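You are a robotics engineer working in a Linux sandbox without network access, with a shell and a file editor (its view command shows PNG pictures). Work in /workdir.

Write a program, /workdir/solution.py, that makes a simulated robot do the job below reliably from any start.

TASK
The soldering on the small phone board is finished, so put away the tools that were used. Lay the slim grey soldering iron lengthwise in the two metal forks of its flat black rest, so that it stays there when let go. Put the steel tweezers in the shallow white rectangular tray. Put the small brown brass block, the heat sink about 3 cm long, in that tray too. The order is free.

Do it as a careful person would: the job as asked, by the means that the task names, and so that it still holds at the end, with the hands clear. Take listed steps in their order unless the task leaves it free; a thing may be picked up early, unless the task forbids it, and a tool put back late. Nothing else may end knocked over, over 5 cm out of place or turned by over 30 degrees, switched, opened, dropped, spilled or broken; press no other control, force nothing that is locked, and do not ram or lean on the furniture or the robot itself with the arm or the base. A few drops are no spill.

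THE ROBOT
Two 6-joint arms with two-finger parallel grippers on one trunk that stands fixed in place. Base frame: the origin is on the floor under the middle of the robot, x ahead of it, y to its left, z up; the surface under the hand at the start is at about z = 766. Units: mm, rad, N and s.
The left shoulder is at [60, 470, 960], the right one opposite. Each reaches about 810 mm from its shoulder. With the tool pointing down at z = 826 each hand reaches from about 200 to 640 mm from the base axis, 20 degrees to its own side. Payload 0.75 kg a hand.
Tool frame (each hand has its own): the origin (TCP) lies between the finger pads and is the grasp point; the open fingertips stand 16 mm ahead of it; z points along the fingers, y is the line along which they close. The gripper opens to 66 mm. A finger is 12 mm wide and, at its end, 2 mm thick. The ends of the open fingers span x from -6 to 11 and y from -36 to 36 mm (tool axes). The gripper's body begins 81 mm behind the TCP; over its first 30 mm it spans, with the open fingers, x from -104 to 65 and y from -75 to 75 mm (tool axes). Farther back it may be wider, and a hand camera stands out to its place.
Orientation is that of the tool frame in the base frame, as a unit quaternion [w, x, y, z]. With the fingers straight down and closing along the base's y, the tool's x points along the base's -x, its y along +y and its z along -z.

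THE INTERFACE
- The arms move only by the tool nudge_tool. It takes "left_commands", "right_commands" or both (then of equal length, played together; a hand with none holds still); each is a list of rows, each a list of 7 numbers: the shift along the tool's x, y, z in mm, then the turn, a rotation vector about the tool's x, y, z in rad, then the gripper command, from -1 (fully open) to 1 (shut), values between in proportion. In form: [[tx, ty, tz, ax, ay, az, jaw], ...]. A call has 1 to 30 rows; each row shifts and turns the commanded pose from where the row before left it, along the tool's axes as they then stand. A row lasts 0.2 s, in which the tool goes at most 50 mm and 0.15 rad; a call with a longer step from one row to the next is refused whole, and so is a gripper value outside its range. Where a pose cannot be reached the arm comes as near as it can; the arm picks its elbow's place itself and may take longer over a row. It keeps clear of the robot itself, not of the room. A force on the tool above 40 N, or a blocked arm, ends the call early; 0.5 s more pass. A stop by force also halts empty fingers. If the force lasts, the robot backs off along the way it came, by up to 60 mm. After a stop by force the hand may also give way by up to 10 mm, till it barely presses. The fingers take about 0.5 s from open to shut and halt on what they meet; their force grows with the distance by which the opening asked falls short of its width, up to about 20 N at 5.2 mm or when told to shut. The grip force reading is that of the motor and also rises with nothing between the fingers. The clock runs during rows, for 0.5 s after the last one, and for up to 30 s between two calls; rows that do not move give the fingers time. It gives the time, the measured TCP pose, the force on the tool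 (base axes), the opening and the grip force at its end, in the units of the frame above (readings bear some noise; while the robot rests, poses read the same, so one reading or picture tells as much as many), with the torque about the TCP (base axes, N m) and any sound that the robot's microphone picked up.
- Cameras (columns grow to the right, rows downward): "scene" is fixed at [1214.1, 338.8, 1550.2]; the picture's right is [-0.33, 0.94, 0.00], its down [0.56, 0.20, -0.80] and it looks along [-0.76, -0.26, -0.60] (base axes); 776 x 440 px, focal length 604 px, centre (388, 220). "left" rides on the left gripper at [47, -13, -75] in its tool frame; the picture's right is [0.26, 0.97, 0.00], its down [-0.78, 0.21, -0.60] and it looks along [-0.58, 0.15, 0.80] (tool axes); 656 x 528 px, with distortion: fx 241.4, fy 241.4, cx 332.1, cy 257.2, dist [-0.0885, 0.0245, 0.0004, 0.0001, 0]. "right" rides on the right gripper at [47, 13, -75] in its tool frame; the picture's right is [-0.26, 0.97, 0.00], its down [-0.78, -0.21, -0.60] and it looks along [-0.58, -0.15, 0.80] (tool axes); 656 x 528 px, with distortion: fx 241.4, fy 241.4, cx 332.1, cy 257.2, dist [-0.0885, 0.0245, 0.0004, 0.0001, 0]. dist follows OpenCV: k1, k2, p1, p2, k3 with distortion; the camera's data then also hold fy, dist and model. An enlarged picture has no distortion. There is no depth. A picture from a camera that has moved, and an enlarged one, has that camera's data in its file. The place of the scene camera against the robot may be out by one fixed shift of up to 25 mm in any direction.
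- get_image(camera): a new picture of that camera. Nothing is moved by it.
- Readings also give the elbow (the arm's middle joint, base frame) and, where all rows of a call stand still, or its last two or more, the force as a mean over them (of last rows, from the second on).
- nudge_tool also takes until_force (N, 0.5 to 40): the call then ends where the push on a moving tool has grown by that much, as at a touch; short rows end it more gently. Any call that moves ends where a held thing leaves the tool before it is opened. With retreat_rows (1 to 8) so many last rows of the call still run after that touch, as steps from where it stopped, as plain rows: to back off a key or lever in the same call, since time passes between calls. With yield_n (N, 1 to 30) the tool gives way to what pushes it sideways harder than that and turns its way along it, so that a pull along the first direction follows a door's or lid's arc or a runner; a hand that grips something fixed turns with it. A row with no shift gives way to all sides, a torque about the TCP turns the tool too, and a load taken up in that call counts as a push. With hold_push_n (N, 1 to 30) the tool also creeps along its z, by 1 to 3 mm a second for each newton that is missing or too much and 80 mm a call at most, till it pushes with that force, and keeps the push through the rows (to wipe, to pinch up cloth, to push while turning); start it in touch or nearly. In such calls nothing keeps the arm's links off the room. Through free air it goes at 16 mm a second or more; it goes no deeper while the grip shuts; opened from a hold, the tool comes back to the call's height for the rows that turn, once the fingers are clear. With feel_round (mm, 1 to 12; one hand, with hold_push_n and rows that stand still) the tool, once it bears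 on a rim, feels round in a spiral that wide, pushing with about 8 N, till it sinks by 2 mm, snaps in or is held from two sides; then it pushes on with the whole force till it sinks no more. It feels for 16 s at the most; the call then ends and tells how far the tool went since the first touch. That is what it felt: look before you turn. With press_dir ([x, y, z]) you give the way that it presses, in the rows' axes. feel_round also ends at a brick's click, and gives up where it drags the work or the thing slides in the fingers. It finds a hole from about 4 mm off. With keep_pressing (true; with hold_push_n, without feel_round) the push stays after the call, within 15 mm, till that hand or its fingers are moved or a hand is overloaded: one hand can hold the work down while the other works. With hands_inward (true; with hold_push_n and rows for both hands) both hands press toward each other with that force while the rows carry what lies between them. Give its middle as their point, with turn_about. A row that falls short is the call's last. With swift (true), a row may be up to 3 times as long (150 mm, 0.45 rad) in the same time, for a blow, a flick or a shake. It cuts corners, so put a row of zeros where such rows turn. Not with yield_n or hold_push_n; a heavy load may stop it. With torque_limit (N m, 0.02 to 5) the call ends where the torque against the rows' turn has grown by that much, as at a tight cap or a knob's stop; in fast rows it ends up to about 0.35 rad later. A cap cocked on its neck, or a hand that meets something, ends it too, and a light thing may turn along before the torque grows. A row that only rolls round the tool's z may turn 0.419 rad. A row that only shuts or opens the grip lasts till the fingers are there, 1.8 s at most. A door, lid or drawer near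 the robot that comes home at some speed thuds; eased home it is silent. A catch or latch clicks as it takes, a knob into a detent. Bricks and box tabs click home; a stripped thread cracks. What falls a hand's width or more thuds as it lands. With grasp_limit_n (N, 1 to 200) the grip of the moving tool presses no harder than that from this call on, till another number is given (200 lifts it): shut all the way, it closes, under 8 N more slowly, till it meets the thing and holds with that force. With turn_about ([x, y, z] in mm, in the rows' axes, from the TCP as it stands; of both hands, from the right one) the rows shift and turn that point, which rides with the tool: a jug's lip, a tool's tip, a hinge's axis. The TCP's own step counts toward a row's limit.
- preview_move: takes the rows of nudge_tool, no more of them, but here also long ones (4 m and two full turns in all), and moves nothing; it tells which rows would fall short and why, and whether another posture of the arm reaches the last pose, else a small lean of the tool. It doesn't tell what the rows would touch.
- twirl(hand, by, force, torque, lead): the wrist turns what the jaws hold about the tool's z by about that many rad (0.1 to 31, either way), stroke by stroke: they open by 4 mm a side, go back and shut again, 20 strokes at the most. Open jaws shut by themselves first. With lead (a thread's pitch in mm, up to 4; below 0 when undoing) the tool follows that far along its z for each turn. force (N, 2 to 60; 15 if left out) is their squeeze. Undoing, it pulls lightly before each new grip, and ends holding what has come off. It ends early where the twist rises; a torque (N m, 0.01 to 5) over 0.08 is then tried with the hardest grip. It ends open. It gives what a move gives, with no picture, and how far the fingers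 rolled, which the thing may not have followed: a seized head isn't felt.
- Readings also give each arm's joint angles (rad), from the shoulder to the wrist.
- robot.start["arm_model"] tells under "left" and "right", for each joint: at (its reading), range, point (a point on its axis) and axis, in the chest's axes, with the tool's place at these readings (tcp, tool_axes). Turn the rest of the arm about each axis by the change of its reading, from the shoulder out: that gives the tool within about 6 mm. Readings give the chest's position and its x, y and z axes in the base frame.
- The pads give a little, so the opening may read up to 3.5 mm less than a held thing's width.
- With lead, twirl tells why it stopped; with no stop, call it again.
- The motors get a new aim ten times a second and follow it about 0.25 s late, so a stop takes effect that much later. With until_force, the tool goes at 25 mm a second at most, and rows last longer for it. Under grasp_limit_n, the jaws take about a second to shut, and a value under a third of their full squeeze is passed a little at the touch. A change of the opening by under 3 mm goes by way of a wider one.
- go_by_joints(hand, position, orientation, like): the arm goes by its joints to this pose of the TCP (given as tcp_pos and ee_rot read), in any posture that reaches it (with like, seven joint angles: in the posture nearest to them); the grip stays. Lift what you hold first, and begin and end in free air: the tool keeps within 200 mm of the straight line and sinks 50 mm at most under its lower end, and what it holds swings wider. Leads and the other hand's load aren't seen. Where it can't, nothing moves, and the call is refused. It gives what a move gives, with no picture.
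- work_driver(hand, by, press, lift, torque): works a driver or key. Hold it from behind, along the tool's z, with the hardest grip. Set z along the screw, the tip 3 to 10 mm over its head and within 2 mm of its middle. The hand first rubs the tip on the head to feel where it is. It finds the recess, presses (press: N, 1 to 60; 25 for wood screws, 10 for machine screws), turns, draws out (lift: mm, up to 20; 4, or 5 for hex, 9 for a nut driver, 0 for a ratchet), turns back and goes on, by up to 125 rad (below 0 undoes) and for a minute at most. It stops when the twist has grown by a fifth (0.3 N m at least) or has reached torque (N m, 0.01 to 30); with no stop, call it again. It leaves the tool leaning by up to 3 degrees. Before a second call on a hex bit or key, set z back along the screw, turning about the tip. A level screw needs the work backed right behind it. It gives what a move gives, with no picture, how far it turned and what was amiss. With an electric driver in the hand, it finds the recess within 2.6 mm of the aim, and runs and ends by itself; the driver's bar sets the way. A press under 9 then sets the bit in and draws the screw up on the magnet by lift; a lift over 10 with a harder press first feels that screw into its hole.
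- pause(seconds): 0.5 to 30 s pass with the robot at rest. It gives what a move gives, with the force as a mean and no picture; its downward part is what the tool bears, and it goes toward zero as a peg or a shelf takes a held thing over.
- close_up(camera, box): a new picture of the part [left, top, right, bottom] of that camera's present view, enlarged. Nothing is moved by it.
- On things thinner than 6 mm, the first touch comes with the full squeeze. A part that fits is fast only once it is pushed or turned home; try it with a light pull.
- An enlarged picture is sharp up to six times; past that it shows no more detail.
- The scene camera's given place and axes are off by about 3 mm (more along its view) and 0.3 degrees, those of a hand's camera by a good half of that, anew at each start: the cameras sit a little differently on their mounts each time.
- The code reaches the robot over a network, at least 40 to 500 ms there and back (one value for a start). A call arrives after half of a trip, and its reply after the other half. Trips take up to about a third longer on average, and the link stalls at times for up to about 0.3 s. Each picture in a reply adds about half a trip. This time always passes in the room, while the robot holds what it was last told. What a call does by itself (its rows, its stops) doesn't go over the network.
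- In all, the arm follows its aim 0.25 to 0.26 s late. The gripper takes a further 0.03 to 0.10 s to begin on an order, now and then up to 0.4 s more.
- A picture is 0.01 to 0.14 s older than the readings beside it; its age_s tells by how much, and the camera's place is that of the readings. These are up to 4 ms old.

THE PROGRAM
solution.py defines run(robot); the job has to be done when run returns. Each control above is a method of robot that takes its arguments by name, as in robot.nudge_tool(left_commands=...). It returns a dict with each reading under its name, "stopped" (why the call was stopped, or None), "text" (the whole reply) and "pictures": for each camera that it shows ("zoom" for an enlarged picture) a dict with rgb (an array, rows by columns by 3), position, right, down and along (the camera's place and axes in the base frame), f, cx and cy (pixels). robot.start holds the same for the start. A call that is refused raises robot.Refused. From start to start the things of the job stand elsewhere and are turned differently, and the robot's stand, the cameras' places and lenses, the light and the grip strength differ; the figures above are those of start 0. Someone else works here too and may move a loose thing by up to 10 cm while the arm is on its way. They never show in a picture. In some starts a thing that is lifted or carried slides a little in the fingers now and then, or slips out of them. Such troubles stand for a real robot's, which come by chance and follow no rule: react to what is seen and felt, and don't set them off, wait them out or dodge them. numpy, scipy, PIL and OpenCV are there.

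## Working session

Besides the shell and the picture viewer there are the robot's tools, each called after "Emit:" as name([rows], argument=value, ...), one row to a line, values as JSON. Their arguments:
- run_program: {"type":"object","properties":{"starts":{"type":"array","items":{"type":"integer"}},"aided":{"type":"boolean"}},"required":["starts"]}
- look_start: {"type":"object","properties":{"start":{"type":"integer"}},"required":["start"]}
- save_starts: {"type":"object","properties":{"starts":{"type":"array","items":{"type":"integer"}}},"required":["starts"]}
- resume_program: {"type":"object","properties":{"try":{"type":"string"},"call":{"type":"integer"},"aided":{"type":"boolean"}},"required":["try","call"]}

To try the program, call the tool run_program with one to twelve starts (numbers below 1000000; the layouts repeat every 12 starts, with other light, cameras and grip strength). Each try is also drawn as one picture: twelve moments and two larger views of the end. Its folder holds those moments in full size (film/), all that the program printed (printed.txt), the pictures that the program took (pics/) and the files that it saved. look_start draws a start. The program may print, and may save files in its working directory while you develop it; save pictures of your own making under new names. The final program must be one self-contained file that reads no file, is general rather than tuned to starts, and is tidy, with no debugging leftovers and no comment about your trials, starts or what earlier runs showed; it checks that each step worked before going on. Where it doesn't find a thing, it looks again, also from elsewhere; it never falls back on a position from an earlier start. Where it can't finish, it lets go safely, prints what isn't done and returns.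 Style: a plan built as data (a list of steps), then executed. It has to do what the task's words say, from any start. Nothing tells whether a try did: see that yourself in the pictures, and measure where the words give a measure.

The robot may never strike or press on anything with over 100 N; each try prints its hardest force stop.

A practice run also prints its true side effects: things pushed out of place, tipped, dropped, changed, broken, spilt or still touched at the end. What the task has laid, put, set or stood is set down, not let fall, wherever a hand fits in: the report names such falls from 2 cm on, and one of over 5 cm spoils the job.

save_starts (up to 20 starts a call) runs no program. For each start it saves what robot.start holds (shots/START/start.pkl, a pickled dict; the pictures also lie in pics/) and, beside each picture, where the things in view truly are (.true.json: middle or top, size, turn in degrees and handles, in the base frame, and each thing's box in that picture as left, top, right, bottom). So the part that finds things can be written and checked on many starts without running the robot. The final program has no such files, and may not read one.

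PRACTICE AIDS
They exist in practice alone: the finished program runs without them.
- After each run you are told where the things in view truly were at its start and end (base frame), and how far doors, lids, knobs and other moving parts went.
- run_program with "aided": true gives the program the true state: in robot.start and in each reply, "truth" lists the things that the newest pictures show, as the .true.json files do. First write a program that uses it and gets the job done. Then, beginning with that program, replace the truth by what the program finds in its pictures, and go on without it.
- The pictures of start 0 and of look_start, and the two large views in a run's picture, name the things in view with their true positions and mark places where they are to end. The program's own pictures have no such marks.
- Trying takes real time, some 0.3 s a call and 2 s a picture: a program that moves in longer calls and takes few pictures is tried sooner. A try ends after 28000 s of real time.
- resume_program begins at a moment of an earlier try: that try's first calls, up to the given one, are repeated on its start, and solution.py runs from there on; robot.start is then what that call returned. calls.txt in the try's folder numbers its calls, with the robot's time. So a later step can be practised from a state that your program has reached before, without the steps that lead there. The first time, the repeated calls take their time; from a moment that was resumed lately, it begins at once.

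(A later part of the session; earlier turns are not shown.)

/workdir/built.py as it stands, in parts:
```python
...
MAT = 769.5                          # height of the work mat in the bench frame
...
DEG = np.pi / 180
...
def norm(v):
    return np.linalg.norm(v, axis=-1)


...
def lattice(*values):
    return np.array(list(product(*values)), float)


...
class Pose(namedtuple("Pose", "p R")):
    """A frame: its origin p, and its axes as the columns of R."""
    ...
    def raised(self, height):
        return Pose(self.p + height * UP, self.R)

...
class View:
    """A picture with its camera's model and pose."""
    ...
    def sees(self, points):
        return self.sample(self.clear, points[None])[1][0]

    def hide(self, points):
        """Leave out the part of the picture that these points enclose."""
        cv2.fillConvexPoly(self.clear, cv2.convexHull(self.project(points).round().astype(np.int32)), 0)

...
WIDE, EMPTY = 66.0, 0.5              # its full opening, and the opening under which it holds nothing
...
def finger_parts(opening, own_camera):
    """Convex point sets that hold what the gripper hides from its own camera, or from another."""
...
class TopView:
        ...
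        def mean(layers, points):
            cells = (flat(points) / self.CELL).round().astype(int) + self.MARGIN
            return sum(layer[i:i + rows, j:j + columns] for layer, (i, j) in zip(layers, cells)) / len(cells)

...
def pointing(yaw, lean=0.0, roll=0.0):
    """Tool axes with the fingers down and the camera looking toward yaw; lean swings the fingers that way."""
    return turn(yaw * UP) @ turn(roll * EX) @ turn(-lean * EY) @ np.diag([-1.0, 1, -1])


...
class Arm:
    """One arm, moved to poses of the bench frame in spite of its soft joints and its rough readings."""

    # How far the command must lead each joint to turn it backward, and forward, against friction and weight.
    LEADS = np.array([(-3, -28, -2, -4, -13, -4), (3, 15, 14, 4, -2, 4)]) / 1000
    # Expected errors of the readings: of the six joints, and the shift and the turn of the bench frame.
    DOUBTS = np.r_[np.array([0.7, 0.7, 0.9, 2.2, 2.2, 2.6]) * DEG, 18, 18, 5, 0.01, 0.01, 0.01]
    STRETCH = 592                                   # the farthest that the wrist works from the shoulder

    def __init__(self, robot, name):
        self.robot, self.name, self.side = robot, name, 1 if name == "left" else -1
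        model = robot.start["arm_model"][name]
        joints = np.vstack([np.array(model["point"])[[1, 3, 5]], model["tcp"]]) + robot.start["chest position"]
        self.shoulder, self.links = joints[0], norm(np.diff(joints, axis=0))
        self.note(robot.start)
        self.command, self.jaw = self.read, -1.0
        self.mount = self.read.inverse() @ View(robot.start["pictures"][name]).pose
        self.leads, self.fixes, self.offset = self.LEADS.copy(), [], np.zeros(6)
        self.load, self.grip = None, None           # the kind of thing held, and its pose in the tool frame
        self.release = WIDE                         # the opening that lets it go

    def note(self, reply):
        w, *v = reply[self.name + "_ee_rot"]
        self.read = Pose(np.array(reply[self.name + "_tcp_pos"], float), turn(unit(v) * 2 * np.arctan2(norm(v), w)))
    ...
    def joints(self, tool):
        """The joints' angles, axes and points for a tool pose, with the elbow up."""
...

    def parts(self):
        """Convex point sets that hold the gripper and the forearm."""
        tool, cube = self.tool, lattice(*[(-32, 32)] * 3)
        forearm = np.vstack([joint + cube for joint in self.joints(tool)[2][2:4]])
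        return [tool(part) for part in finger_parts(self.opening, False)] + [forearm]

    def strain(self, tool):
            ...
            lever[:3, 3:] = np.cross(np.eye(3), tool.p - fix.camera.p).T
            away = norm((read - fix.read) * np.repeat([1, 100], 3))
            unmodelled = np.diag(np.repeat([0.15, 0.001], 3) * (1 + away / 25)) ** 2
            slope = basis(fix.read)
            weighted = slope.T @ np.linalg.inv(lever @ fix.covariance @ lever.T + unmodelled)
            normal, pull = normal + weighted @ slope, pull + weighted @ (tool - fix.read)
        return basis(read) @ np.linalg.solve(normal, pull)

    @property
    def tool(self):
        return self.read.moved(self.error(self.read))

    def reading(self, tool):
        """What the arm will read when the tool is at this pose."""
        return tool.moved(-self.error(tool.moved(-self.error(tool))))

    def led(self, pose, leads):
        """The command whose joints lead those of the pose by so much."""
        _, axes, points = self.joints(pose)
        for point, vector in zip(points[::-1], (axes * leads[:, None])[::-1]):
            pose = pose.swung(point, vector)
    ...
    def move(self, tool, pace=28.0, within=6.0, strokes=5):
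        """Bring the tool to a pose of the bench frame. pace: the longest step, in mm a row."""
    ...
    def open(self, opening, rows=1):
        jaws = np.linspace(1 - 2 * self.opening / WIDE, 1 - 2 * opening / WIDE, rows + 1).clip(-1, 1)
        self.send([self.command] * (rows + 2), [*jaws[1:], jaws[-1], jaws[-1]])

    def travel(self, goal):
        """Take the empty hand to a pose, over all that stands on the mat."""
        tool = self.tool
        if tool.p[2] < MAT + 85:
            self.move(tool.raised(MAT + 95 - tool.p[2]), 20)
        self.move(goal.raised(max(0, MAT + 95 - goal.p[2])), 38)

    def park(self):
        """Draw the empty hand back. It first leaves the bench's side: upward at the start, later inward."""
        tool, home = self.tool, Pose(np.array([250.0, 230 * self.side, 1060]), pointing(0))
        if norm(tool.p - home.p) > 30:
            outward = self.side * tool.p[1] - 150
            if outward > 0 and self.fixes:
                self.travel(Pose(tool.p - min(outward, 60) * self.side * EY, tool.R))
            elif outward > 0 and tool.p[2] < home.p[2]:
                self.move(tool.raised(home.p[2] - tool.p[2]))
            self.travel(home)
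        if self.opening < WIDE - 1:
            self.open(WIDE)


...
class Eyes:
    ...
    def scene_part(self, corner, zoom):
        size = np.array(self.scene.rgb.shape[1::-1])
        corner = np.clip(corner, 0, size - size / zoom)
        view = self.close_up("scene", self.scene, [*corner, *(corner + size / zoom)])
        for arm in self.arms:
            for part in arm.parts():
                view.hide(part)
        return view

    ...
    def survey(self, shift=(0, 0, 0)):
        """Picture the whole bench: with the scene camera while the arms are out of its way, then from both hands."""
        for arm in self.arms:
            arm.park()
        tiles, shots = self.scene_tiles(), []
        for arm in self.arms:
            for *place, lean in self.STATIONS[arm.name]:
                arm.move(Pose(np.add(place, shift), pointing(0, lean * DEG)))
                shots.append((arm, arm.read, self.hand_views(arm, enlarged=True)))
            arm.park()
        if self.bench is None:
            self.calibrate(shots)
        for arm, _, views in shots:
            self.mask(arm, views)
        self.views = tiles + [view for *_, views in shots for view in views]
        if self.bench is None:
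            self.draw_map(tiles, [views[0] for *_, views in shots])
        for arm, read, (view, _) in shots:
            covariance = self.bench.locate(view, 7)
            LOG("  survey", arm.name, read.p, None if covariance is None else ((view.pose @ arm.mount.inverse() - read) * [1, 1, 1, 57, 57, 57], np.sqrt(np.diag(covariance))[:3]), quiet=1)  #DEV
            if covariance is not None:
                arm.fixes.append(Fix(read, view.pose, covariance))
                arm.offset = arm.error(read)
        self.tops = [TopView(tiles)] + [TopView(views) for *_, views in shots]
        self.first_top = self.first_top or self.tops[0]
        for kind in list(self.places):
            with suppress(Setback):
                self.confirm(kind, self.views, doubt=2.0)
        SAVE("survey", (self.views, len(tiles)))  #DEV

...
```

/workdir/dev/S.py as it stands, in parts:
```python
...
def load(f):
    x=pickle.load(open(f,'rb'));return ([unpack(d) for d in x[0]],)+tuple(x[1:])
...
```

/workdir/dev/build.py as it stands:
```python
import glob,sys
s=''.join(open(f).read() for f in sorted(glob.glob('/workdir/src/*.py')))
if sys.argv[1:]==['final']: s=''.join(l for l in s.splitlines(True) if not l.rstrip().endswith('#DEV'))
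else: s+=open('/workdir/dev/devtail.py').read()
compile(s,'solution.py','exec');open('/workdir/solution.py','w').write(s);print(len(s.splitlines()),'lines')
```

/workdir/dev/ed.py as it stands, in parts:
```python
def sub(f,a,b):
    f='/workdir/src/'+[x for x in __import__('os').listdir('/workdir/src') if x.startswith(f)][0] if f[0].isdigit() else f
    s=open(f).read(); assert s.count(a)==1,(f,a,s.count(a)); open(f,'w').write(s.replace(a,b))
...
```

```bash
cd /workdir && cat src/30_shapes* src/40_find*; cat dev/S.py; cat dev/ed.py; ls dev | tail -30
```

```text
# ---------------------------------------------------------------- shapes
# A shape is a function of the eye's place that gives points on its visible edges, and their directions.
# Each thing's x runs along its length, toward the tips of the iron and of the tweezers.

def along(segments, spacing=2.0):
    points, directions = [], []
    for a, b in np.asarray(segments, float):
        count = max(2, round(norm(b - a) / spacing))
        points.append(a + (b - a) * (np.arange(count)[:, None] + 0.5) / count)
        directions.append(np.tile(unit(b - a), (count, 1)))
    return np.vstack(points), np.vstack(directions)


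def hidden(points, eye, boxes):
    """Which points lie behind one of the boxes, each given by its lowest and its highest corner."""
    ray = eye - points + 1e-9
    covered = np.zeros(len(points), bool)
    for low, high in np.asarray(boxes, float):
        a, b = (low + 0.05 - points) / ray, (high - 0.05 - points) / ray
        covered |= np.maximum(np.minimum(a, b).max(1), 0) < np.maximum(a, b).min(1)
    return covered


def gaps(points, boxes):
    """How far each point is from the nearest box; below 0 inside it."""
    low, high = np.transpose(boxes, (1, 0, 2))
    return np.maximum(low - points[:, None], points[:, None] - high).max(-1).min(-1)


def box_edges(box):
    corners = lattice(*zip(*box))
    return [(a, b) for a in corners for b in corners if (a != b).sum() == 1 and (a <= b).all()]


def solid(boxes, segments, spacing=2.0):
    points, directions = along(segments, spacing)

    def shape(eye):
        shown = ~hidden(points, eye, boxes)
        return points[shown], directions[shown]

    return shape


def ring(corners):
    return np.stack([corners, np.roll(corners, -1, 0)], 1)


BLOCK_SIDES, BLOCK_HALF = ring([(-11.6, 9.4, 0), (-11.5, -9.3, 0), (11.4, -7.5, 0), (13.0, 7.4, 0)]), 4.5


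def block_shape(eye):
    facing = np.cross(BLOCK_SIDES[:, 1] - BLOCK_SIDES[:, 0], eye - BLOCK_SIDES[:, 0])[:, 2] < 0
    top = np.copysign(BLOCK_HALF, eye[2]) * UP
    posts = BLOCK_SIDES[facing != np.roll(facing, 1), :1] * 0.96 + [top, -top]
    return along(np.vstack([BLOCK_SIDES + top, BLOCK_SIDES[facing] - top, posts]), 1.5)


TRAY_INSIDE, TRAY_FLOOR, TRAY_RIM = np.array([58.0, 38.0]), 2.0, 12.0
TRAY_BOXES = [((-60, -40, 0), (60, 40, 2)), ((-60, -40, 0), (-58, 40, 12)), ((58, -40, 0), (60, 40, 12)),
              ((-60, -40, 0), (60, -38, 12)), ((-60, 38, 0), (60, 40, 12))]
tray_shape = solid(TRAY_BOXES, [*box_edges(((-60, -40, 0), (60, 40, 12))),
                                *ring([(58, 38, 12), (-58, 38, 12), (-58, -38, 12), (58, -38, 12)])])

FORK_SEATS, FORK_GAP, PRONG = np.array([(-56.0, 0, 16.5), (27.0, 0, 20.5)]), 11.5, 16.0
REST_BOXES = [((-85, -34.7, -6), (85, 34.7, 0))] + [
    ((x - 3, y0, z0), (x + 3, y1, z1)) for x, _, z in FORK_SEATS
    for y0, y1, z0, z1 in ((-20, 20, 0, z), (-20, -FORK_GAP, z, z + PRONG), (FORK_GAP, 20, z, z + PRONG))]
rest_shape = solid(REST_BOXES, [edge for box in REST_BOXES for edge in box_edges(box)])

IRON_PROFILE = np.array([(-97, 3), (-63, 5.4), (-58, 6.3), (3.5, 6.8), (12, 7.3), (30, 6.8), (41, 8.2), (46, 8.2),
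                         (50, 2.6), (78, 2.6), (95, 0.3)])
IRON_RINGS = lattice((-63.0, 3.5, 50.0, 78.0), np.linspace(-1, 1, 11))


def iron_radius(x):
    return np.interp(x, *IRON_PROFILE.T)


def iron_shape(eye):
    distance, facing = norm(eye[1:]), bearing(eye[1:])

    def surface(x, angle):
        return np.stack([x, iron_radius(x) * np.cos(facing + angle), iron_radius(x) * np.sin(facing + angle)], -1)

    x = np.tile(np.r_[-94:46:2.0, 52:92:2.0], 2)
    rim = np.arccos(np.minimum(iron_radius(x) / distance, 1)) * np.repeat([1, -1], len(x) // 2)
    joint, angle = IRON_RINGS.T
    points = np.vstack([surface(x, rim), surface(joint, angle)])
    return points, unit(np.vstack([surface(x + 0.5, rim), surface(joint, angle + 0.05)]) - points)


TWEEZERS_PROFILE = np.array([(-60, 4.7), (-42, 4.8), (-20, 5), (0, 4.8), (20, 3.8), (40, 2), (60, 0.5)])
LEAF, SPREAD = 1.2, 0.094


def tweezers_leaves(spread):
    """The outer top edges of the two leaves, which stand on edge."""
    x, z = TWEEZERS_PROFILE.T
    return [np.c_[x, side * (LEAF + spread * np.maximum(x - x[1], 0)), z] for side in (1, -1)]


def tweezers_shape(eye, spread=SPREAD):
    near, far = tweezers_leaves(spread)
    lines = [near, far]
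    if abs(eye[1]) > 0.3 * abs(eye[2]):
        lines.append(near * (1, 1, -1))
    if spread and abs(eye[1]) < 3 * abs(eye[2]):
        lines += [near[2:] - LEAF * EY, far[2:] + LEAF * EY]
    sides = along([pair for line in lines for pair in zip(line, line[1:])])
    ends = along([(near[0], far[0]), (near[-1], near[-1] - LEAF * EY), (far[-1], far[-1] + LEAF * EY)], 0.3)
    return [np.vstack(part) * np.copysign(1, [1, eye[1], eye[2]]) for part in zip(sides, ends)]


# The gripper, in the tool frame.
WIDE, EMPTY = 66.0, 0.5              # its full opening, and the opening under which it holds nothing
PAD = np.array([3.6, 0.0, 12.5])
TIP_CORNERS = np.array([(-1.25, 0, 16), (8.5, 0, 16)])
BODY = [lattice((-30, 30), (-76, 76), (-135, -70)), lattice((-104, 0), (-35, 35), (-150, -81)),
        lattice((0, 66), (-35, 35), (-150, -72)), lattice((-45, 45), (-45, 45), (-260, -120))]


def fingers_shape(opening):
    """The outline of the fingertips as their own hand's camera sees it."""
    lines = np.array([TIP_CORNERS, ((-1.25, 0, 16), (-4.85, 0, -4)), ((8.5, 1.2, 16), (14.5, 3.8, -4))])
    lines = lines + opening / 2 * EY
    return solid([], np.vstack([lines, lines * (1, -1, 1)]), 1.0)


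def finger_parts(opening, own_camera):
    """Convex point sets that hold what the gripper hides from its own camera, or from another."""
    tip = lattice((-2.5, 9.5), (-0.7, 2), (17,))
    knee = lattice((-13, 26), (-0.7, 10), (-36,))
    root = np.vstack([lattice((-16, 32), (-1, 14), (-34, -52)),
                      lattice((-200 if own_camera else -30, 28), (-3, 30), (-72,))])
    parts = [(np.vstack(part) + opening / 2 * EY) * (1, side, 1)
             for side in (1, -1) for part in ((tip, knee), (knee, root))]
    return parts if own_camera else parts + BODY


# ---------------------------------------------------------------- kinds of things

def tone(rgb):
    """Log brightness, redness and blueness of white-balanced colours."""
    logs = np.log(rgb + 0.03)
    return np.stack([logs.mean(-1), logs[..., 0] - logs[..., 1], logs[..., 2] - logs[..., 1]], -1)


class Paint(namedtuple("Paint", "tone tolerance")):
    def likeness(self, tones):
        return 1 / (1 + norm((tones - self.tone) / self.tolerance) ** 4)


SLATE = Paint((-0.62, -0.08, 0.21), (0.45, 0.11, 0.11))
BLACK = Paint((-1.15, -0.02, 0.06), (0.45, 0.1, 0.13))
BRASS = Paint((-0.85, 0.04, -0.27), (0.6, 0.14, 0.17))
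WHITE = Paint((-0.05, -0.02, 0.01), (0.35, 0.1, 0.12))
STEEL = Paint((-0.6, 0.0, -0.12), (0.8, 0.2, 0.3))

# A place to grip a thing, in its frame. The fingertips go down by depth past the point.
# flare: the way in which the thing widens from there; fingers that lean that way squeeze it out.
Hold = namedtuple("Hold", "point across width depth cost flare", defaults=[0 * UP])


class Kind:
    """What is known of a thing beforehand.

    paints: its colours, each with points that show it.  stances: the ways in which it may lie on level ground.
    sure: the support that nothing else on a bench gives to its shape.  boxes: what it hides other things behind.
    holds: where to grip it.  gripped: its shape in the fingers.  landing: the shape to make room for.
    """

    def __init__(self, name, shape, paints, stances, sure, boxes=(), holds=(), gripped=None, landing=None, rolls=False):
        self.name, self.shape, self.paints, self.stances, self.sure = name, shape, paints, stances, sure
        self.boxes, self.holds, self.gripped, self.rolls = boxes, holds, gripped or shape, rolls
        eyes = [eye for eye in lattice((0,), (-900, 1, 900), (-900, 1, 900)) if norm(eye) > 9]
        self.points = np.vstack([shape(eye)[0] for eye in eyes])
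        self.landing = np.vstack([(landing or shape)(eye)[0] for eye in eyes])
        self.radius = norm(self.points).max()


def tilted(height, roll, pitch):
    return Pose(height * UP, turn(pitch * DEG * EY) @ turn(roll * DEG * EX))


TRAY = Kind("tray", tray_shape, [(WHITE, lattice(range(-45, 46, 15), (-24, 0, 24), (2,)))],
            [level(0, 0, -2)], 0.6, TRAY_BOXES)
REST = Kind("iron rest", rest_shape, [(BLACK, lattice((-76, -35, -15, 5, 58, 76), (-26, 0, 26), (0,)))],
            [level(0, 0, 14)], 0.56, REST_BOXES)
IRON = Kind("soldering iron", iron_shape,
            [(SLATE, lattice(range(-56, 0, 6), (0,), (0,))), (BLACK, lattice(range(10, 45, 6), (0,), (0,)))],
            [level(0, 0, 7)], 0.63, rolls=True,
            holds=[Hold((x, 0, 0), EY, 13.2, 5.0, abs(x) / 40) for x in (-47, -14, -4, 20)])
TWEEZERS = Kind("tweezers", tweezers_shape, [(STEEL, lattice(range(-58, -35, 3), (0,), (3,)))],
                [level(0, 0, 5), tilted(5.4, 90, -SPREAD / DEG)], 0.67,
                gripped=partial(tweezers_shape, spread=0), landing=partial(tweezers_shape, spread=SPREAD / 2),
                holds=[Hold((x, 0, 0), across, 11.0, 2.0, abs(x) / 15 + 2 * (abs(x) > 10))
                       for x in (-45, -26, -10, 0, 9, 22, 38) for across in (EY, UP)])
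BLOCK = Kind("heat sink", block_shape, [(BRASS, lattice((-8, -3, 3, 8), (-4, 0, 4), (4,)))],
             [level(0, 0, BLOCK_HALF), tilted(8.5, 90, 0), tilted(9, 45, 0), tilted(10, 0, -30), tilted(12, 0, -55),
              tilted(11.6, 0, -90)], 0.59,
             holds=[Hold((0, 0, 0), EY, 17.5, 2.4, 0.0, flare=-EX), Hold((-8.5, 0, 0), EY, 18.5, 2.4, 3.0),
                    Hold((0, 0, 0), EX, 24.5, 2.4, 0.0, flare=EY), Hold((0.5, 5, 0), EX, 25.0, 2.4, 2.0),
                    *(Hold((x, 0, 0), UP, 9.0, 2.4, abs(x) / 4) for x in (-4, 0, 4))])


# ---------------------------------------------------------------- finding things in pictures

# support: the share, from 0 to 1, of the shape's visible edges that the views show.
# evidence: the edges shown less those missed, which is fairer between poses that leave different parts in view.
Fit = namedtuple("Fit", "pose support evidence scale")


def fit(shape, pose, views, freedom, reach=3.0, axes=None, screens=(), stretch=1e-6):
    """Fit a shape to the views' edges.

    freedom: how far it is expected to stray along and about the axes, which are its own unless given.
    screens: things, as kind and pose, that may hide it.  stretch: how far its scale may stray.
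    """
    def outline(view):
        points, directions = shape(pose.inverse()(view.pose.p))
        shown = view.sees(pose(points))
        for kind, place in screens:
            shown &= ~hidden(place.inverse()(pose(points) + UP), place.inverse()(view.pose.p), kind.boxes[1:])
        return view, points[shown], directions[shown]

    first, scale = pose, 1.0
    frame = np.eye(7)
    frame[:3, :3] = frame[3:6, 3:6] = pose.R if axes is None else axes
    stiffness = frame / np.r_[freedom, stretch] ** 2 @ frame.T
    for turn_number, width in enumerate(np.r_[np.geomspace(reach, 0.5, 12), 0.5, 0.5]):
        if turn_number % 7 == 0:
            outlines = sorted((found for found in map(outline, views) if len(found[1]) > 8),
                              key=lambda found: found[0].pixel(pose.p) / len(found[1]))[:6]
        normal, pull = stiffness, stiffness @ np.r_[first - pose, 1 - scale]
        answers = [np.zeros(10)]
        for view, points, directions in outlines:
            points = pose(points * scale)
            answer, offset, across, usable = view.probe(points, directions @ pose.R.T, width)
            arm = points - pose.p
            slope = np.c_[across, np.cross(arm, across), (arm * across).sum(1)]
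            weight = answer * usable / (width ** 2 + view.pixel(points) ** 2) / 3
            normal, pull = normal + slope.T * weight @ slope, pull + slope.T @ (weight * offset)
            answers.append(answer[usable])
        step = np.linalg.solve(normal, pull)
        pose, scale = pose.moved(step), scale + step[6]
    answers = np.concatenate(answers)
    return Fit(pose, answers.mean(), (answers - 0.3).sum(), scale)


def best(fits, margin=0.0):
    """The first of the fits, unless another has more evidence by the margin."""
    first, *others = fits
    return max([first] + others, key=lambda found: found.evidence + margin * (found is first))


def colouring(kind, pose, views):
    """How well, from 0 to 1, the views show the thing's colours at this pose."""
    shares = []
    for paint, points in kind.paints:
        samples = [(view.sample(view.rgb, pose(points)[None]), view.white) for view in views]
        likeness = np.concatenate([paint.likeness(tone(rgb[seen] / white)) for (rgb, seen), white in samples])
        shares.append(likeness.sum() / (len(likeness) + 1))
    return np.mean(shares)


class TopView:
    """What one camera shows of the bench, laid out from above: its colours, and its edges by direction."""

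    HEIGHT, CELL, DIRECTIONS, MARGIN = MAT + 9, 2, 12, 90

    def __init__(self, views):
        picture, valid = overhead(views, 1.0, self.HEIGHT)
        valid = cv2.erode(valid.astype(np.uint8), np.ones((5, 5)))
        self.eye, self.grid = views[0].pose.p, bench_grid(self.CELL, self.HEIGHT)[..., :2]
        self.tones, self.valid = tone(picture[::self.CELL, ::self.CELL]), valid[::self.CELL, ::self.CELL] > 0
        dx, dy = (cv2.Sobel(np.log(picture + 0.12), -1, *order, scale=1 / 8) for order in ((0, 1), (1, 0)))
        self.edges = []
        for angle in np.arange(self.DIRECTIONS) * np.pi / self.DIRECTIONS:
            c, s = float(np.cos(angle)), float(np.sin(angle))
            strength = np.maximum(norm(dx * s - dy * c) - 1.5 * norm(dx * c + dy * s), 0) * valid
            edge = cv2.dilate(strength ** 2 / (strength ** 2 + 0.04 ** 2), np.ones((3, 3)))
            edge -= 0.7 * cv2.blur(edge, (21, 21))
            self.edges.append(np.pad(edge[::self.CELL, ::self.CELL], self.MARGIN))

    def changes(self, earlier):
        """A search tree of the spots that do not look as in the earlier top view, or that can't be seen."""
        return footprints(self.grid[(norm(cv2.blur(self.tones - earlier.tones, (2, 2))) > 0.25) | ~self.valid])

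    def candidates(self, kind, stance, last, weights):
        """The likeliest poses of a thing, each with its score. It is drawn as it would look where it was last."""
        rows, columns = self.tones.shape[:2]
        sight = unit(self.eye - last.p) if last else UP
        height = stance(kind.shape(stance.inverse()(1e4 * sight))[0])[:, 2].mean()

        def flat(vectors):
            return vectors[:, :2] - vectors[:, 2:] * sight[:2] / sight[2]

        def mean(layers, points):
            cells = (flat(points) / self.CELL).round().astype(int) + self.MARGIN
            return sum(layer[i:i + rows, j:j + columns] for layer, (i, j) in zip(layers, cells)) / len(cells)

        colours = [(np.pad(paint.likeness(self.tones).astype(np.float32), self.MARGIN), spots)
                   for paint, spots in kind.paints]
        top, yaws = np.zeros((rows, columns), np.float32), np.zeros((rows, columns))
        for yaw in np.arange(0, 2 * np.pi, 2.5 / kind.radius):
            pose = level(0, 0, -height, yaw) @ stance
            points, directions = kind.shape(pose.inverse()(1e4 * sight))
            some = slice(None, None, 1 + len(points) // 90)
            bins = (bearing(flat(directions[some] @ pose.R.T).T) * self.DIRECTIONS / np.pi).round().astype(int)
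            outline = mean([self.edges[k % self.DIRECTIONS] for k in bins], pose(points[some]))
            colour = sum(mean([layer] * len(spots), pose(spots)) for layer, spots in colours) / len(colours)
            score = (outline + 0.1) * (colour + 0.3)
            yaws[score > top], top = yaw, np.maximum(top, score)
        top *= weights
        peaks = np.argwhere(top >= np.maximum(cv2.dilate(top, np.ones((9, 9))), 0.02))
        rise = (MAT + height - self.HEIGHT) / (self.eye[2] - self.HEIGHT)
        spots = self.grid + rise * (self.eye[:2] - self.grid)
        return [(top[cell], level(*spots[cell], MAT, yaws[cell]) @ stance)
                for cell in sorted(map(tuple, peaks), key=lambda cell: -top[cell])[:6]]


def refit(kind, pose, views, screens=(), reach=4.0):
    freedom = (9, 9, 6, 1e-3 if kind.rolls else 0.08, 0.1, 0.15)
    return fit(kind.shape, pose, views, freedom, reach, screens=screens)


def drawn(kind, pose, eye, lengths):
    """The pose that looks the same from the eye, with the thing's two ends nearer to it by so much."""
    ends = pose(np.outer((-kind.radius, kind.radius), EX))
    ends += unit(eye - ends) * np.reshape(lengths, (-1, 1))
    return Pose(ends.mean(0), turn(np.cross(pose.R[:, 0], unit(ends[1] - ends[0]))) @ pose.R)


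def polish(kind, found, views, screens=()):
    """Try the poses that a fit is easily mistaken for: end for end, shifted lengthwise, and at other depths."""
    def better(poses):
        return best([found] + [refit(kind, pose, views, screens, 3.0) for pose in poses])

    found = better(found.pose @ level(x * kind.radius, 0, 0, np.pi) for x in (-0.3, 0, 0.3))
    eyes = sorted((view.pose.p for view in views), key=lambda eye: norm(eye - found.pose.p))
    for eye, share in ((eyes[0], 0.1), (eyes[-1], 0.22), (eyes[-1], 0.1), (eyes[0], 0.22)):
        found = better(pose @ level(x * kind.radius, 0, 0) for pose in (found.pose, found.pose.levelled())
                       for x in (-0.12, -0.04, 0.04, 0.12))
        found = better(drawn(kind, found.pose, eye, lengths * share * kind.radius)
                       for lengths in lattice((-1, 0, 1), (-1, 0, 1)))
        if found.support > kind.sure + 0.03:
            break
    return found


def detect(kind, tops, views, screens=(), last=None, changes=None, slack=0.14):
    """Search the whole bench for a thing. Gives its pose, or None."""
    def odds(spots):
        """At first the middle is favoured; later the spot where it was last seen, and near ones that have changed."""
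        if not last:
            return np.interp(norm(spots - np.reshape(AREA, (2, 2)).mean(1)), (240, 380), (1.0, 0.8))
        away = norm(spots - last.p[:2])
        calm = np.minimum(away, changes.query(spots)[0]) - 0.3 * kind.radius
        return np.minimum(np.interp(away, (150, 400), (1.0, 0.78)), np.interp(calm, (3, 20), (1.0, 0.78)))

    def worth(found):
        """The support, less for wrong colours, edges of other things, coarse pictures, and lying under the mat."""
        points = found.pose(kind.points)
        borrowed = sum((gaps(place.inverse()(points), other.boxes[1:]) < 3).mean() for other, place in screens)
        pixel = min((view.pixel(found.pose.p) for view in views if view.sees(points).mean() > 0.5), default=3)
        factors = np.array([0.4 + colouring(kind, found.pose, views), 1.15 - 0.7 * borrowed, 1.3 - pixel / 3,
                            1.25 + (np.quantile(points[:, 2], 0.3) - MAT) / 25])
        return found.support * factors.clip(0, 1).prod() * odds(found.pose.p[:2])

    def guesses():
        batches, weights = [], odds(tops[0].grid) ** (3 if last else 1)
        for stance in kind.stances:
            options = [(*option, top.eye) for top in tops for option in top.candidates(kind, stance, last, weights)]
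            options.sort(key=lambda option: -option[0])
            batches.append(options[:8])
            for batch in (options[:8], options[8:20]):
                yield [pose for _, pose, _ in batch]
        for length, batch in product((10, -8, 23, 36), batches):
            yield [drawn(kind, pose, eye, length) for _, pose, eye in batch]

    most, chosen = 0.0, None
    for poses in filter(None, chain([last and [last]], guesses())):
        found = max((refit(kind, pose, views, screens) for pose in poses), key=worth)
        LOG("  rough", kind.name, worth(found), found.pose)  #DEV
        if worth(found) > max(0.3, most - 0.08):
            found = polish(kind, found, views, screens)
        if worth(found) > most:
            most, chosen = worth(found), found.pose
        if most > kind.sure:
            break
    LOG("detect", kind.name, most, chosen)  #DEV
    return chosen if most > kind.sure - slack else None


import glob,pickle,json,time,sys,os
exec(compile(''.join(open(f).read() for f in sorted(glob.glob('/workdir/src/*.py'))),'/workdir/built.py','exec'))
open('/workdir/built.py','w').write(''.join(open(f).read() for f in sorted(glob.glob('/workdir/src/*.py'))))
np.set_printoptions(suppress=True,precision=2,linewidth=190)
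def save(n,im): cv2.imwrite(f'/workdir/view/{n}.png',im[...,::-1] if im.ndim==3 else im)
def qm(q):
    from scipy.spatial.transform import Rotation as Rot
    return Rot.from_quat([q[1],q[2],q[3],q[0]]).as_matrix()
def grid(ims,cols):
    H=max(i.shape[0] for i in ims);W=max(i.shape[1] for i in ims);M=np.zeros(((len(ims)+cols-1)//cols*H,cols*W,3),np.uint8)
    for k,i in enumerate(ims): M[k//cols*H:k//cols*H+i.shape[0],k%cols*W:k%cols*W+i.shape[1]]=i
    return M
def truth(s):
    seen={}
    for c in ['scene','left','right']:
        for t in json.load(open(f'/workdir/shots/{s}/pics/000_{c}.true.json'))['things']:
            seen.setdefault((t['name'],'top' in t),t)
    return seen
def overlay(view,items,size=520,pad=8,gamma=.7):
    U=[view.project(p(s*sh(p.inverse()(view.pose.p)/s)[0])) for sh,p,s in items]
    lo=np.vstack(U).min(0)-pad;hi=np.vstack(U).max(0)+pad
    lo=np.maximum(lo,0);hi=np.minimum(hi,view.rgb.shape[1::-1])
    if (hi-lo).min()<5: return np.zeros((5,5,3),np.uint8)
    k=size/(hi-lo).max();M=np.array([[k,0,-k*lo[0]],[0,k,-k*lo[1]]])
    im=cv2.warpAffine((255*(view.rgb/255.)**gamma).astype(np.uint8),M,tuple(((hi-lo)*k).astype(int)),flags=cv2.INTER_CUBIC)
    for u,c in zip(U,((255,0,0),(0,255,0),(255,0,255),(255,255,0))):
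        for a in (u-lo)*k: cv2.circle(im,tuple((a.clip(-1e4,1e4)*4).round().astype(int).tolist()),3,c,-1,cv2.LINE_AA,2)
    return im
def LOG(*a,quiet=0):
    def c(x):
        if isinstance(x, Pose): return f"{x.p}@{bearing(x.R[:,0])/DEG:.1f},{x.R[2,:2]/DEG}"
        if isinstance(x, (list, tuple)): return '(' + ' '.join(map(c, x)) + ')'
        if isinstance(x, (float, np.floating)): return f"{x:.3f}".rstrip('0')
        return str(x)
    print(*map(c,a))
def unpack(d):
    v=View.__new__(View);v.__dict__.update(d);v.rgb=cv2.imdecode(d['rgb'],-1);v.clear=cv2.imdecode(d['clear'],-1);v.pose=Pose(*d['pose']);return v
def load(f):
    x=pickle.load(open(f,'rb'));return ([unpack(d) for d in x[0]],)+tuple(x[1:])
def SHOW(*a): pass
def SAVE(*a): pass
def POSE(arm, t):
    r = arm.reading(t)
    return f"{t.p} yaw {bearing(t.R[:,1])/DEG-90:.0f} z {t.R[:,2]} span {norm(arm.wrist(r)-arm.shoulder):.0f} q {arm.joints(r)[0]}"
class Replay:
    class Refused(Exception): pass
    def __init__(s,d):
        s.rec=pickle.load(open(d+'/rec.pkl','rb'))
        for _,_,r in s.rec:
            for p in r['pictures'].values(): p['rgb']=cv2.imdecode(p['rgb'],-1)
        s.start=s.rec[0][2]; s.i=1; s.truth={}
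        for _,_,r in s.rec:
            for t in r.get('truth') or []: s.truth.setdefault((t['name'],'top' in t),t)
    def nudge_tool(s,**k):
        if s.i<len(s.rec) and s.rec[s.i][0]=='nudge_tool' and list(k)[0] in s.rec[s.i][1]: s.i+=1
        return s.rec[s.i-1][2]
    def pic(s,n):
        while s.rec[s.i][0]!=n: s.i+=1
        s.i+=1; return s.rec[s.i-1][2]
    def get_image(s,**k): return s.pic('get_image')
    def close_up(s,**k): return s.pic('close_up')
NAMES={'soldering iron':'soldering iron','iron rest':'iron rest','tweezers':'steel tweezers','tray':'parts tray','heat sink':'brass heat sink'}
shut_tweezers_shape=TWEEZERS.gripped
def sub(f,a,b):
    f='/workdir/src/'+[x for x in __import__('os').listdir('/workdir/src') if x.startswith(f)][0] if f[0].isdigit() else f
    s=open(f).read(); assert s.count(a)==1,(f,a,s.count(a)); open(f,'w').write(s.replace(a,b))
def between(f,a,b,new):
    f='/workdir/src/'+[x for x in __import__('os').listdir('/workdir/src') if x.startswith(f)][0] if f[0].isdigit() else f
    s=open(f).read(); assert s.count(a)==1,(f,a,s.count(a)); i=s.index(a); j=s.index(b,i+1); open(f,'w').write(s[:i]+new+s[j:])
t31.py
t32.py
t33.py
t34.py
t35.py
t36.py
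t37.py
t38.py
t39.py
t4.py
t40.py
t41.py
t42.py
t5.py
t50.py
t51.py
t52.py
t53.py
t54.py
t55.py
t56.py
t57.py
t58.py
t59.py
t6.py
t60.py
t61.py
t7.py
t8.py
t9.py
```

```bash
cd /workdir && cp -r src dev/src_v7 && cd dev && python3 - <<'E'
from ed import *
sub('50','''    STRETCH = 592                                   # the farthest that the wrist works from the shoulder
''','''    STRETCH = 592                                   # the farthest that the wrist works from the shoulder
    HOMES = (250, 230, 1060), (330, 380, 1100)      # where a left hand waits, and where if it hides the bench there
''')
sub('50','''        self.release = WIDE                         # the opening that lets it go
''','''        self.release = WIDE                         # the opening that lets it go
        near, far = (Pose(np.multiply(home, (1.0, self.side, 1)), pointing(0)) for home in self.HOMES)
        self.way_home = [near, far] if self.free_view(far) > self.free_view(near) + 0.15 else [near]
''')
sub('50','''    def parts(self):
        """Convex point sets that hold the gripper and the forearm."""
        tool, cube = self.tool, lattice(*[(-32, 32)] * 3)
        forearm = np.vstack([joint + cube for joint in self.joints(tool)[2][2:4]])
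        return [tool(part) for part in finger_parts(self.opening, False)] + [forearm]
''','''    def parts(self, tool):
        """Convex point sets that hold the gripper and the forearm."""
        forearm = np.vstack([joint + lattice(*[(-32, 32)] * 3) for joint in self.joints(tool)[2][2:4]])
        return [tool(part) for part in finger_parts(self.opening, False)] + [forearm]

    def free_view(self, tool):
        """The share of the bench that the scene camera sees past the arm."""
        view = View(self.robot.start["pictures"]["scene"])
        for part in self.parts(tool):
            view.hide(part)
        return view.sees(lattice(range(350, 651, 20), range(-130, 301, 20), (MAT,))).mean()
''')
sub('50','''            self.move(tool.raised(MAT + 95 - tool.p[2]), 20)
''','''            self.move(tool.raised(MAT + 95 - tool.p[2]), 20)
        elif self.parked and len(self.way_home) > 1:
            self.move(self.way_home[0], 38)
''')
sub('50','''    def travel(self, goal):''','''    @property
    def parked(self):
        return norm(self.tool.p - self.way_home[-1].p) < 40

    def travel(self, goal):''')
sub('50','''        tool, home = self.tool, Pose(np.array([250.0, 230 * self.side, 1060]), pointing(0))
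        if norm(tool.p - home.p) > 30:
''','''        tool, home = self.tool, self.way_home[0]
        if not self.parked:
''')
sub('50','''            self.travel(home)
''','''            for stop in self.way_home:
                self.travel(stop)
''')
sub('60','for part in arm.parts():','for part in arm.parts(arm.tool):')
sub('60','arm.move(Pose(np.add(place, shift), pointing(0, lean * DEG)))','arm.travel(Pose(np.add(place, shift), pointing(0, lean * DEG)))')
E
cd .. && python3 dev/build.py && cat dev/t59.py | head -30; ls shots | wc -l; ls runs 2>/dev/null | tail -3; ls
```

```text
1596 lines
import glob,json,re,numpy as np
d={}
for f in glob.glob('runs/*/pics/000_scene.json')+glob.glob('shots/*/pics/*scene.json'):
    s=int(re.search(r'(?:start|shots/)(\d+)',f)[1]); j=json.load(open(f)); d[s]=np.round(j['position']).astype(int).tolist()+[round(j['f'])]
def show(key,n):
    for s,v in sorted(d.items(),key=lambda kv:key(np.array(kv[1])))[:n]: print(s,v,round(key(np.array(v)),2),[x[5:8] for x in glob.glob(f'runs/*_start{s}')])
    print()
show(lambda v:v[0],14)
c=np.array([470,80,770])
show(lambda v:-np.linalg.norm(v[:3]-c)/v[3],6)
show(lambda v:(v[2]-770)/np.linalg.norm(v[:3]-c),5)
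print(len(d))
200
041_start252
041_start267
041_start280
built.py
dev
pics
runs
shots
solution.py
src
start0
view
```

```bash
cd /workdir && cat > dev/t62.py <<'E'
exec(open('/workdir/dev/S.py').read())
class R: pass
for f in sorted(glob.glob('shots/*/start.pkl')):
    r=R(); r.start=pickle.load(open(f,'rb'))
    for n in ('left','right'):
        a=Arm(r,n)
        fv=[a.free_view(Pose(np.multiply(h,(1.,a.side,1)),pointing(0))) for h in a.HOMES]
        if fv[0]<0.93 or len(a.way_home)>1: print(f,n,np.array(fv),len(a.way_home))
E
python3 dev/t62.py
```

```text
shots/10/start.pkl left [0.8 0.8] 1
shots/10/start.pkl right [0.8 0.8] 1
shots/12/start.pkl left [0.86 0.86] 1
shots/12/start.pkl right [0.86 0.86] 1
shots/17/start.pkl left [0.78 0.78] 1
shots/17/start.pkl right [0.78 0.78] 1
shots/202/start.pkl left [0.75 0.75] 1
shots/202/start.pkl right [0.75 0.75] 1
shots/204/start.pkl left [0.91 0.91] 1
shots/204/start.pkl right [0.91 0.91] 1
shots/205/start.pkl left [0.89 0.89] 1
shots/205/start.pkl right [0.89 0.89] 1
shots/206/start.pkl left [0.92 0.92] 1
shots/206/start.pkl right [0.92 0.92] 1
shots/207/start.pkl left [0.83 0.83] 1
shots/207/start.pkl right [0.83 0.83] 1
shots/208/start.pkl left [0.9 0.9] 1
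shots/208/start.pkl right [0.9 0.9] 1
shots/209/start.pkl left [0.77 0.77] 1
shots/209/start.pkl right [0.77 0.77] 1
shots/211/start.pkl left [0.8 0.8] 1
shots/211/start.pkl right [0.8 0.8] 1
shots/214/start.pkl left [0.8 0.8] 1
shots/214/start.pkl right [0.8 0.8] 1
shots/219/start.pkl left [0.86 0.86] 1
shots/219/start.pkl right [0.86 0.86] 1
shots/221/start.pkl left [0.84 0.84] 1
shots/221/start.pkl right [0.84 0.84] 1
shots/223/start.pkl left [0.84 0.84] 1
shots/223/start.pkl right [0.84 0.84] 1
shots/226/start.pkl left [0.73 0.73] 1
shots/226/start.pkl right [0.73 0.73] 1
shots/228/start.pkl left [0.92 0.92] 1
shots/228/start.pkl right [0.92 0.92] 1
shots/229/start.pkl left [0.93 0.93] 1
shots/229/start.pkl right [0.93 0.93] 1
shots/233/start.pkl left [0.88 0.88] 1
shots/233/start.pkl right [0.88 0.88] 1
shots/235/start.pkl left [0.83 0.83] 1
shots/235/start.pkl right [0.83 0.83] 1
shots/236/start.pkl left [0.87 0.87] 1
shots/236/start.pkl right [0.87 0.87] 1
shots/242/start.pkl left [0.87 0.87] 1
shots/242/start.pkl right [0.87 0.87] 1
shots/245/start.pkl left [0.89 1.  ] 1
shots/247/start.pkl left [0.91 0.91] 1
shots/247/start.pkl right [0.91 0.91] 1
shots/250/start.pkl left [0.83 0.83] 1
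shots/250/start.pkl right [0.83 0.83] 1
shots/254/start.pkl left [0.87 0.87] 1
shots/254/start.pkl right [0.87 0.87] 1
shots/259/start.pkl left [0.84 0.84] 1
shots/259/start.pkl right [0.84 0.84] 1
shots/260/start.pkl left [0.9 0.9] 1
shots/260/start.pkl right [0.9 0.9] 1
shots/261/start.pkl left [0.93 0.93] 1
shots/261/start.pkl right [0.93 0.93] 1
shots/262/start.pkl left [0.76 0.76] 1
shots/262/start.pkl right [0.76 0.76] 1
shots/264/start.pkl left [0.91 0.91] 1
shots/264/start.pkl right [0.91 0.91] 1
shots/266/start.pkl left [0.88 0.88] 1
shots/266/start.pkl right [0.88 0.88] 1
shots/267/start.pkl left [0.89 0.99] 1
shots/271/start.pkl left [0.9 0.9] 1
shots/271/start.pkl right [0.9 0.9] 1
shots/272/start.pkl left [0.9 0.9] 1
shots/272/start.pkl right [0.9 0.9] 1
shots/273/start.pkl left [0.92 0.92] 1
shots/273/start.pkl right [0.92 0.92] 1
shots/274/start.pkl left [0.81 0.81] 1
shots/274/start.pkl right [0.81 0.81] 1
shots/276/start.pkl left [0.87 0.87] 1
shots/276/start.pkl right [0.87 0.87] 1
shots/280/start.pkl left [0.27 1.  ] 2
shots/283/start.pkl left [0.82 0.82] 1
shots/283/start.pkl right [0.82 0.82] 1
shots/286/start.pkl left [0.72 0.72] 1
shots/286/start.pkl right [0.72 0.72] 1
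shots/288/start.pkl left [0.88 0.88] 1
shots/288/start.pkl right [0.88 0.88] 1
shots/290/start.pkl left [0.9 0.9] 1
shots/290/start.pkl right [0.9 0.9] 1
shots/292/start.pkl left [0.91 0.91] 1
shots/292/start.pkl right [0.91 0.91] 1
shots/293/start.pkl left [0.89 0.89] 1
shots/293/start.pkl right [0.89 0.89] 1
shots/295/start.pkl left [0.79 0.79] 1
shots/295/start.pkl right [0.79 0.79] 1
shots/296/start.pkl left [0.88 0.88] 1
shots/296/start.pkl right [0.88 0.88] 1
shots/3/start.pkl left [0.88 0.88] 1
shots/3/start.pkl right [0.88 0.88] 1
shots/305/start.pkl left [0.78 0.78] 1
shots/305/start.pkl right [0.78 0.78] 1
shots/307/start.pkl left [0.82 0.82] 1
shots/307/start.pkl right [0.82 0.82] 1
shots/31/start.pkl left [0.85 0.85] 1
shots/31/start.pkl right [0.85 0.85] 1
shots/310/start.pkl left [0.81 0.81] 1
shots/310/start.pkl right [0.81 0.81] 1
shots/312/start.pkl left [0.92 0.92] 1
shots/312/start.pkl right [0.92 0.92] 1
shots/315/start.pkl left [0.9 0.9] 1
shots/315/start.pkl right [0.9 0.9] 1
shots/317/start.pkl left [0.77 0.77] 1
shots/317/start.pkl right [0.77 0.77] 1
shots/319/start.pkl left [0.85 0.85] 1
shots/319/start.pkl right [0.85 0.85] 1
shots/321/start.pkl left [0.91 0.91] 1
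shots/321/start.pkl right [0.91 0.91] 1
shots/322/start.pkl left [0.78 0.78] 1
shots/322/start.pkl right [0.78 0.78] 1
shots/325/start.pkl left [0.93 0.93] 1
shots/325/start.pkl right [0.93 0.93] 1
shots/331/start.pkl left [0.91 0.91] 1
shots/331/start.pkl right [0.91 0.91] 1
shots/334/start.pkl left [0.78 0.78] 1
shots/334/start.pkl right [0.78 0.78] 1
shots/336/start.pkl left [0.86 0.86] 1
shots/336/start.pkl right [0.86 0.86] 1
shots/37/start.pkl left [0.92 0.92] 1
shots/37/start.pkl right [0.92 0.92] 1
shots/4/start.pkl left [0.9 0.9] 1
shots/4/start.pkl right [0.9 0.9] 1
shots/41/start.pkl left [0.84 0.84] 1
shots/41/start.pkl right [0.84 0.84] 1
shots/44/start.pkl left [0.89 0.89] 1
shots/44/start.pkl right [0.89 0.89] 1
shots/5/start.pkl left [0.78 0.78] 1
shots/5/start.pkl right [0.78 0.78] 1
shots/53/start.pkl left [0.88 0.88] 1
shots/53/start.pkl right [0.88 0.88] 1
shots/55/start.pkl left [0.76 0.76] 1
shots/55/start.pkl right [0.76 0.76] 1
shots/57/start.pkl left [0.91 0.91] 1
shots/57/start.pkl right [0.91 0.91] 1
shots/58/start.pkl left [0.78 0.78] 1
shots/58/start.pkl right [0.78 0.78] 1
shots/59/start.pkl left [0.91 0.91] 1
shots/59/start.pkl right [0.91 0.91] 1
shots/60/start.pkl left [0.9 0.9] 1
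shots/60/start.pkl right [0.9 0.9] 1
shots/62/start.pkl left [0.91 0.91] 1
shots/62/start.pkl right [0.91 0.91] 1
shots/67/start.pkl left [0.9 0.9] 1
shots/67/start.pkl right [0.9 0.9] 1
shots/69/start.pkl left [0.91 0.91] 1
shots/69/start.pkl right [0.91 0.91] 1
shots/7/start.pkl left [0.76 0.76] 1
shots/7/start.pkl right [0.76 0.76] 1
shots/70/start.pkl left [0.75 0.75] 1
shots/70/start.pkl right [0.75 0.75] 1
shots/72/start.pkl left [0.93 0.93] 1
shots/72/start.pkl right [0.93 0.93] 1
shots/75/start.pkl left [0.88 0.88] 1
shots/75/start.pkl right [0.88 0.88] 1
```

Emit:
run_program(starts=[280,1023])

```text
start 280: the program ran to its end; ended at 384 s after 168 calls; force stops 0; side effects: none; picture: runs/042_start280/film.png
truly, at the start (base frame, mm): soldering iron middle [362.0, -36.0, 776.0], turned -27.0 degrees; iron rest top [446.0, -51.0, 803.0], turned 150.0 degrees; steel tweezers middle [411.0, 148.0, 775.0], turned 173.0 degrees; parts tray top [460.0, 220.0, 770.0], turned -92.0 degrees; brass heat sink middle [592.0, 126.0, 774.0], turned 161.0 degrees; hot air wand middle [382.0, 381.0, 902.0], turned -96.0 degrees; red test plug middle [381.0, 332.0, 811.0], turned -99.0 degrees; meter max button middle [458.0, 312.0, 802.0], slid to -0.0 (shut 0.0, open 2.0); meter range dial middle [424.0, 343.0, 802.0], turned to -0.0 degrees (shut -120.0, open 120.0); black test plug middle [371.0, 342.0, 805.0], turned -99.0 degrees; meter hold button middle [466.0, 363.0, 798.0], slid to -0.0 (shut 0.0, open 2.0); multimeter middle [457.0, 336.0, 781.0], turned -99.0 degrees; parts tray middle [460.0, 220.0, 774.0], turned -90.0 degrees; iron rest middle [458.0, -58.0, 800.0], turned -119.0 degrees; iron temperature knob middle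 [351.0, 462.0, 849.0], turned to 0.0 degrees (shut -120.0, open 120.0); dirty usb cable middle [454.0, -117.0, 771.0]
truly, at the end (base frame, mm): soldering iron middle [432.0, -41.0, 806.0], turned -118.0 degrees; iron rest top [446.0, -51.0, 803.0], turned 150.0 degrees; steel tweezers middle [467.0, 217.0, 775.0], turned 148.0 degrees; parts tray top [460.0, 220.0, 770.0], turned -92.0 degrees; brass heat sink middle [451.0, 250.0, 774.0], turned -107.0 degrees; hot air wand middle [382.0, 381.0, 902.0], turned -96.0 degrees; red test plug middle [381.0, 332.0, 811.0], turned -99.0 degrees; black test plug middle [371.0, 342.0, 805.0], turned -99.0 degrees; glue cap middle [334.0, -259.0, 767.0], turned -93.0 degrees; meter range dial middle [424.0, 343.0, 802.0], turned to -0.0 degrees (shut -120.0, open 120.0); glue tube middle [392.0, -262.0, 775.0], turned -93.0 degrees; rework station middle [470.0, 480.0, 851.0], turned -86.0 degrees; meter max button middle [458.0, 312.0, 802.0], slid to -0.0 (shut 0.0, open 2.0); gold usb-c plug middle [388.0, -297.0, 763.0], turned -96.0 degrees; black usb-c plug middle [411.0, -238.0, 763.0], turned -86.0 degrees; charging port board middle [392.0, -318.0, 760.0], turned -90.0 degrees
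truly, parts that move: meter max button slides from 0 (shut) to 2 (open) mm: -0 at the start, -0 to -0 on the way, -0 at the end; meter range dial turns from -120 (shut) to 120 (open) degrees: -0 at the start, -0 to -0 on the way, -0 at the end; meter hold button slides from 0 (shut) to 2 (open) mm: -0 at the start, -0 to -0 on the way, -0 at the end; iron temperature knob turns from -120 (shut) to 120 (open) degrees: 0 at the start, 0 to 0 on the way, 0 at the end; air flow knob turns from -120 (shut) to 120 (open) degrees: -120 at the start, -120 to -120 on the way, -120 at the end; hot air temperature knob turns from -120 (shut) to 120 (open) degrees: -120 at the start, -120 to -120 on the way, -120 at the end; tweezer leaf turns from 0 (shut) to 10 (open) degrees: -0 at the start, -0 to 10.5 on the way, -0 at the end; uv torch button slides from 0 (shut) to 2 (open) mm: -0 at the start, -0 to -0 on the way, -0 at the end
Done: the soldering iron into the iron rest
Done: the tweezers into the tray
Done: the heat sink into the tray

start 1023: the program ran to its end; ended at 375 s after 161 calls; force stops 0; side effects: none; picture: runs/042_start1023/film.png
truly, at the start (base frame, mm): soldering iron middle [366.0, -87.0, 776.0], turned -23.0 degrees; iron rest top [447.0, -102.0, 804.0], turned 153.0 degrees; steel tweezers middle [411.0, 98.0, 775.0], turned 173.0 degrees; parts tray top [460.0, 170.0, 770.0], turned -92.0 degrees; brass heat sink middle [610.0, 57.0, 774.0], turned 82.0 degrees; hot air wand middle [382.0, 331.0, 902.0], turned -96.0 degrees; round opening pick middle [445.0, -200.0, 770.0], turned -90.0 degrees; dirty usb cable middle [454.0, -167.0, 771.0]; iron rest middle [459.0, -107.0, 801.0], turned -117.0 degrees;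 red backing film middle [465.0, -190.0, 770.0], turned -90.0 degrees; red test plug middle [381.0, 282.0, 811.0], turned -99.0 degrees; steel spudger middle [498.0, -309.0, 804.0], turned 121.0 degrees; glue tube middle [392.0, -312.0, 775.0], turned -93.0 degrees; black usb-c plug middle [411.0, -288.0, 763.0], turned -86.0 degrees; uv torch button middle [520.0, -227.0, 786.0], slid to -0.0 (shut 0.0, open 2.0); cable tag middle [395.0, -295.0, 762.0], turned -90.0 degrees
truly, at the end (base frame, mm): soldering iron middle [432.0, -90.0, 807.0], turned -116.0 degrees; iron rest top [447.0, -100.0, 804.0], turned 152.0 degrees; steel tweezers middle [463.0, 173.0, 775.0], turned -153.0 degrees; parts tray top [460.0, 170.0, 770.0], turned -92.0 degrees; brass heat sink middle [470.0, 198.0, 774.0], turned 120.0 degrees; hot air wand middle [382.0, 331.0, 902.0], turned -96.0 degrees; red test plug middle [381.0, 282.0, 811.0], turned -99.0 degrees; black test plug middle [371.0, 292.0, 805.0], turned -99.0 degrees; iron temperature knob middle [351.0, 412.0, 849.0], turned to 0.0 degrees (shut -120.0, open 120.0); meter range dial middle [424.0, 293.0, 802.0], turned to -0.0 degrees (shut -120.0, open 120.0); air flow knob middle [348.0, 462.0, 849.0], turned to -120.0 degrees (shut -120.0, open 120.0); glue cap middle [334.0, -309.0, 767.0], turned -93.0 degrees; meter max button middle [458.0, 262.0, 802.0], slid to -0.0 (shut 0.0, open 2.0); iron switch middle [354.0, 411.0, 801.0], slid to -0.0 (shut 0.0, open 12.0); glue tube middle [392.0, -312.0, 775.0], turned -93.0 degrees; gold usb-c plug middle [388.0, -347.0, 763.0], turned -96.0 degrees
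truly, parts that move: uv torch button slides from 0 (shut) to 2 (open) mm: -0 at the start, -0 to -0 on the way, -0 at the end; iron temperature knob turns from -120 (shut) to 120 (open) degrees: 0 at the start, 0 to 0 on the way, 0 at the end; meter range dial turns from -120 (shut) to 120 (open) degrees: -0 at the start, -0 to -0 on the way, -0 at the end; air flow knob turns from -120 (shut) to 120 (open) degrees: -120 at the start, -120 to -120 on the way, -120 at the end; iron switch slides from 0 (shut) to 12 (open) mm: -0 at the start, -0 to -0 on the way, -0 at the end; meter max button slides from 0 (shut) to 2 (open) mm: -0 at the start, -0 to -0 on the way, -0 at the end; tweezer leaf turns from 0 (shut) to 10 (open) degrees: -0 at the start, -0 to 10.5 on the way, -0 at the end
Done: the soldering iron into the iron rest
Done: the tweezers into the tray
Done: the heat sink into the tray
```

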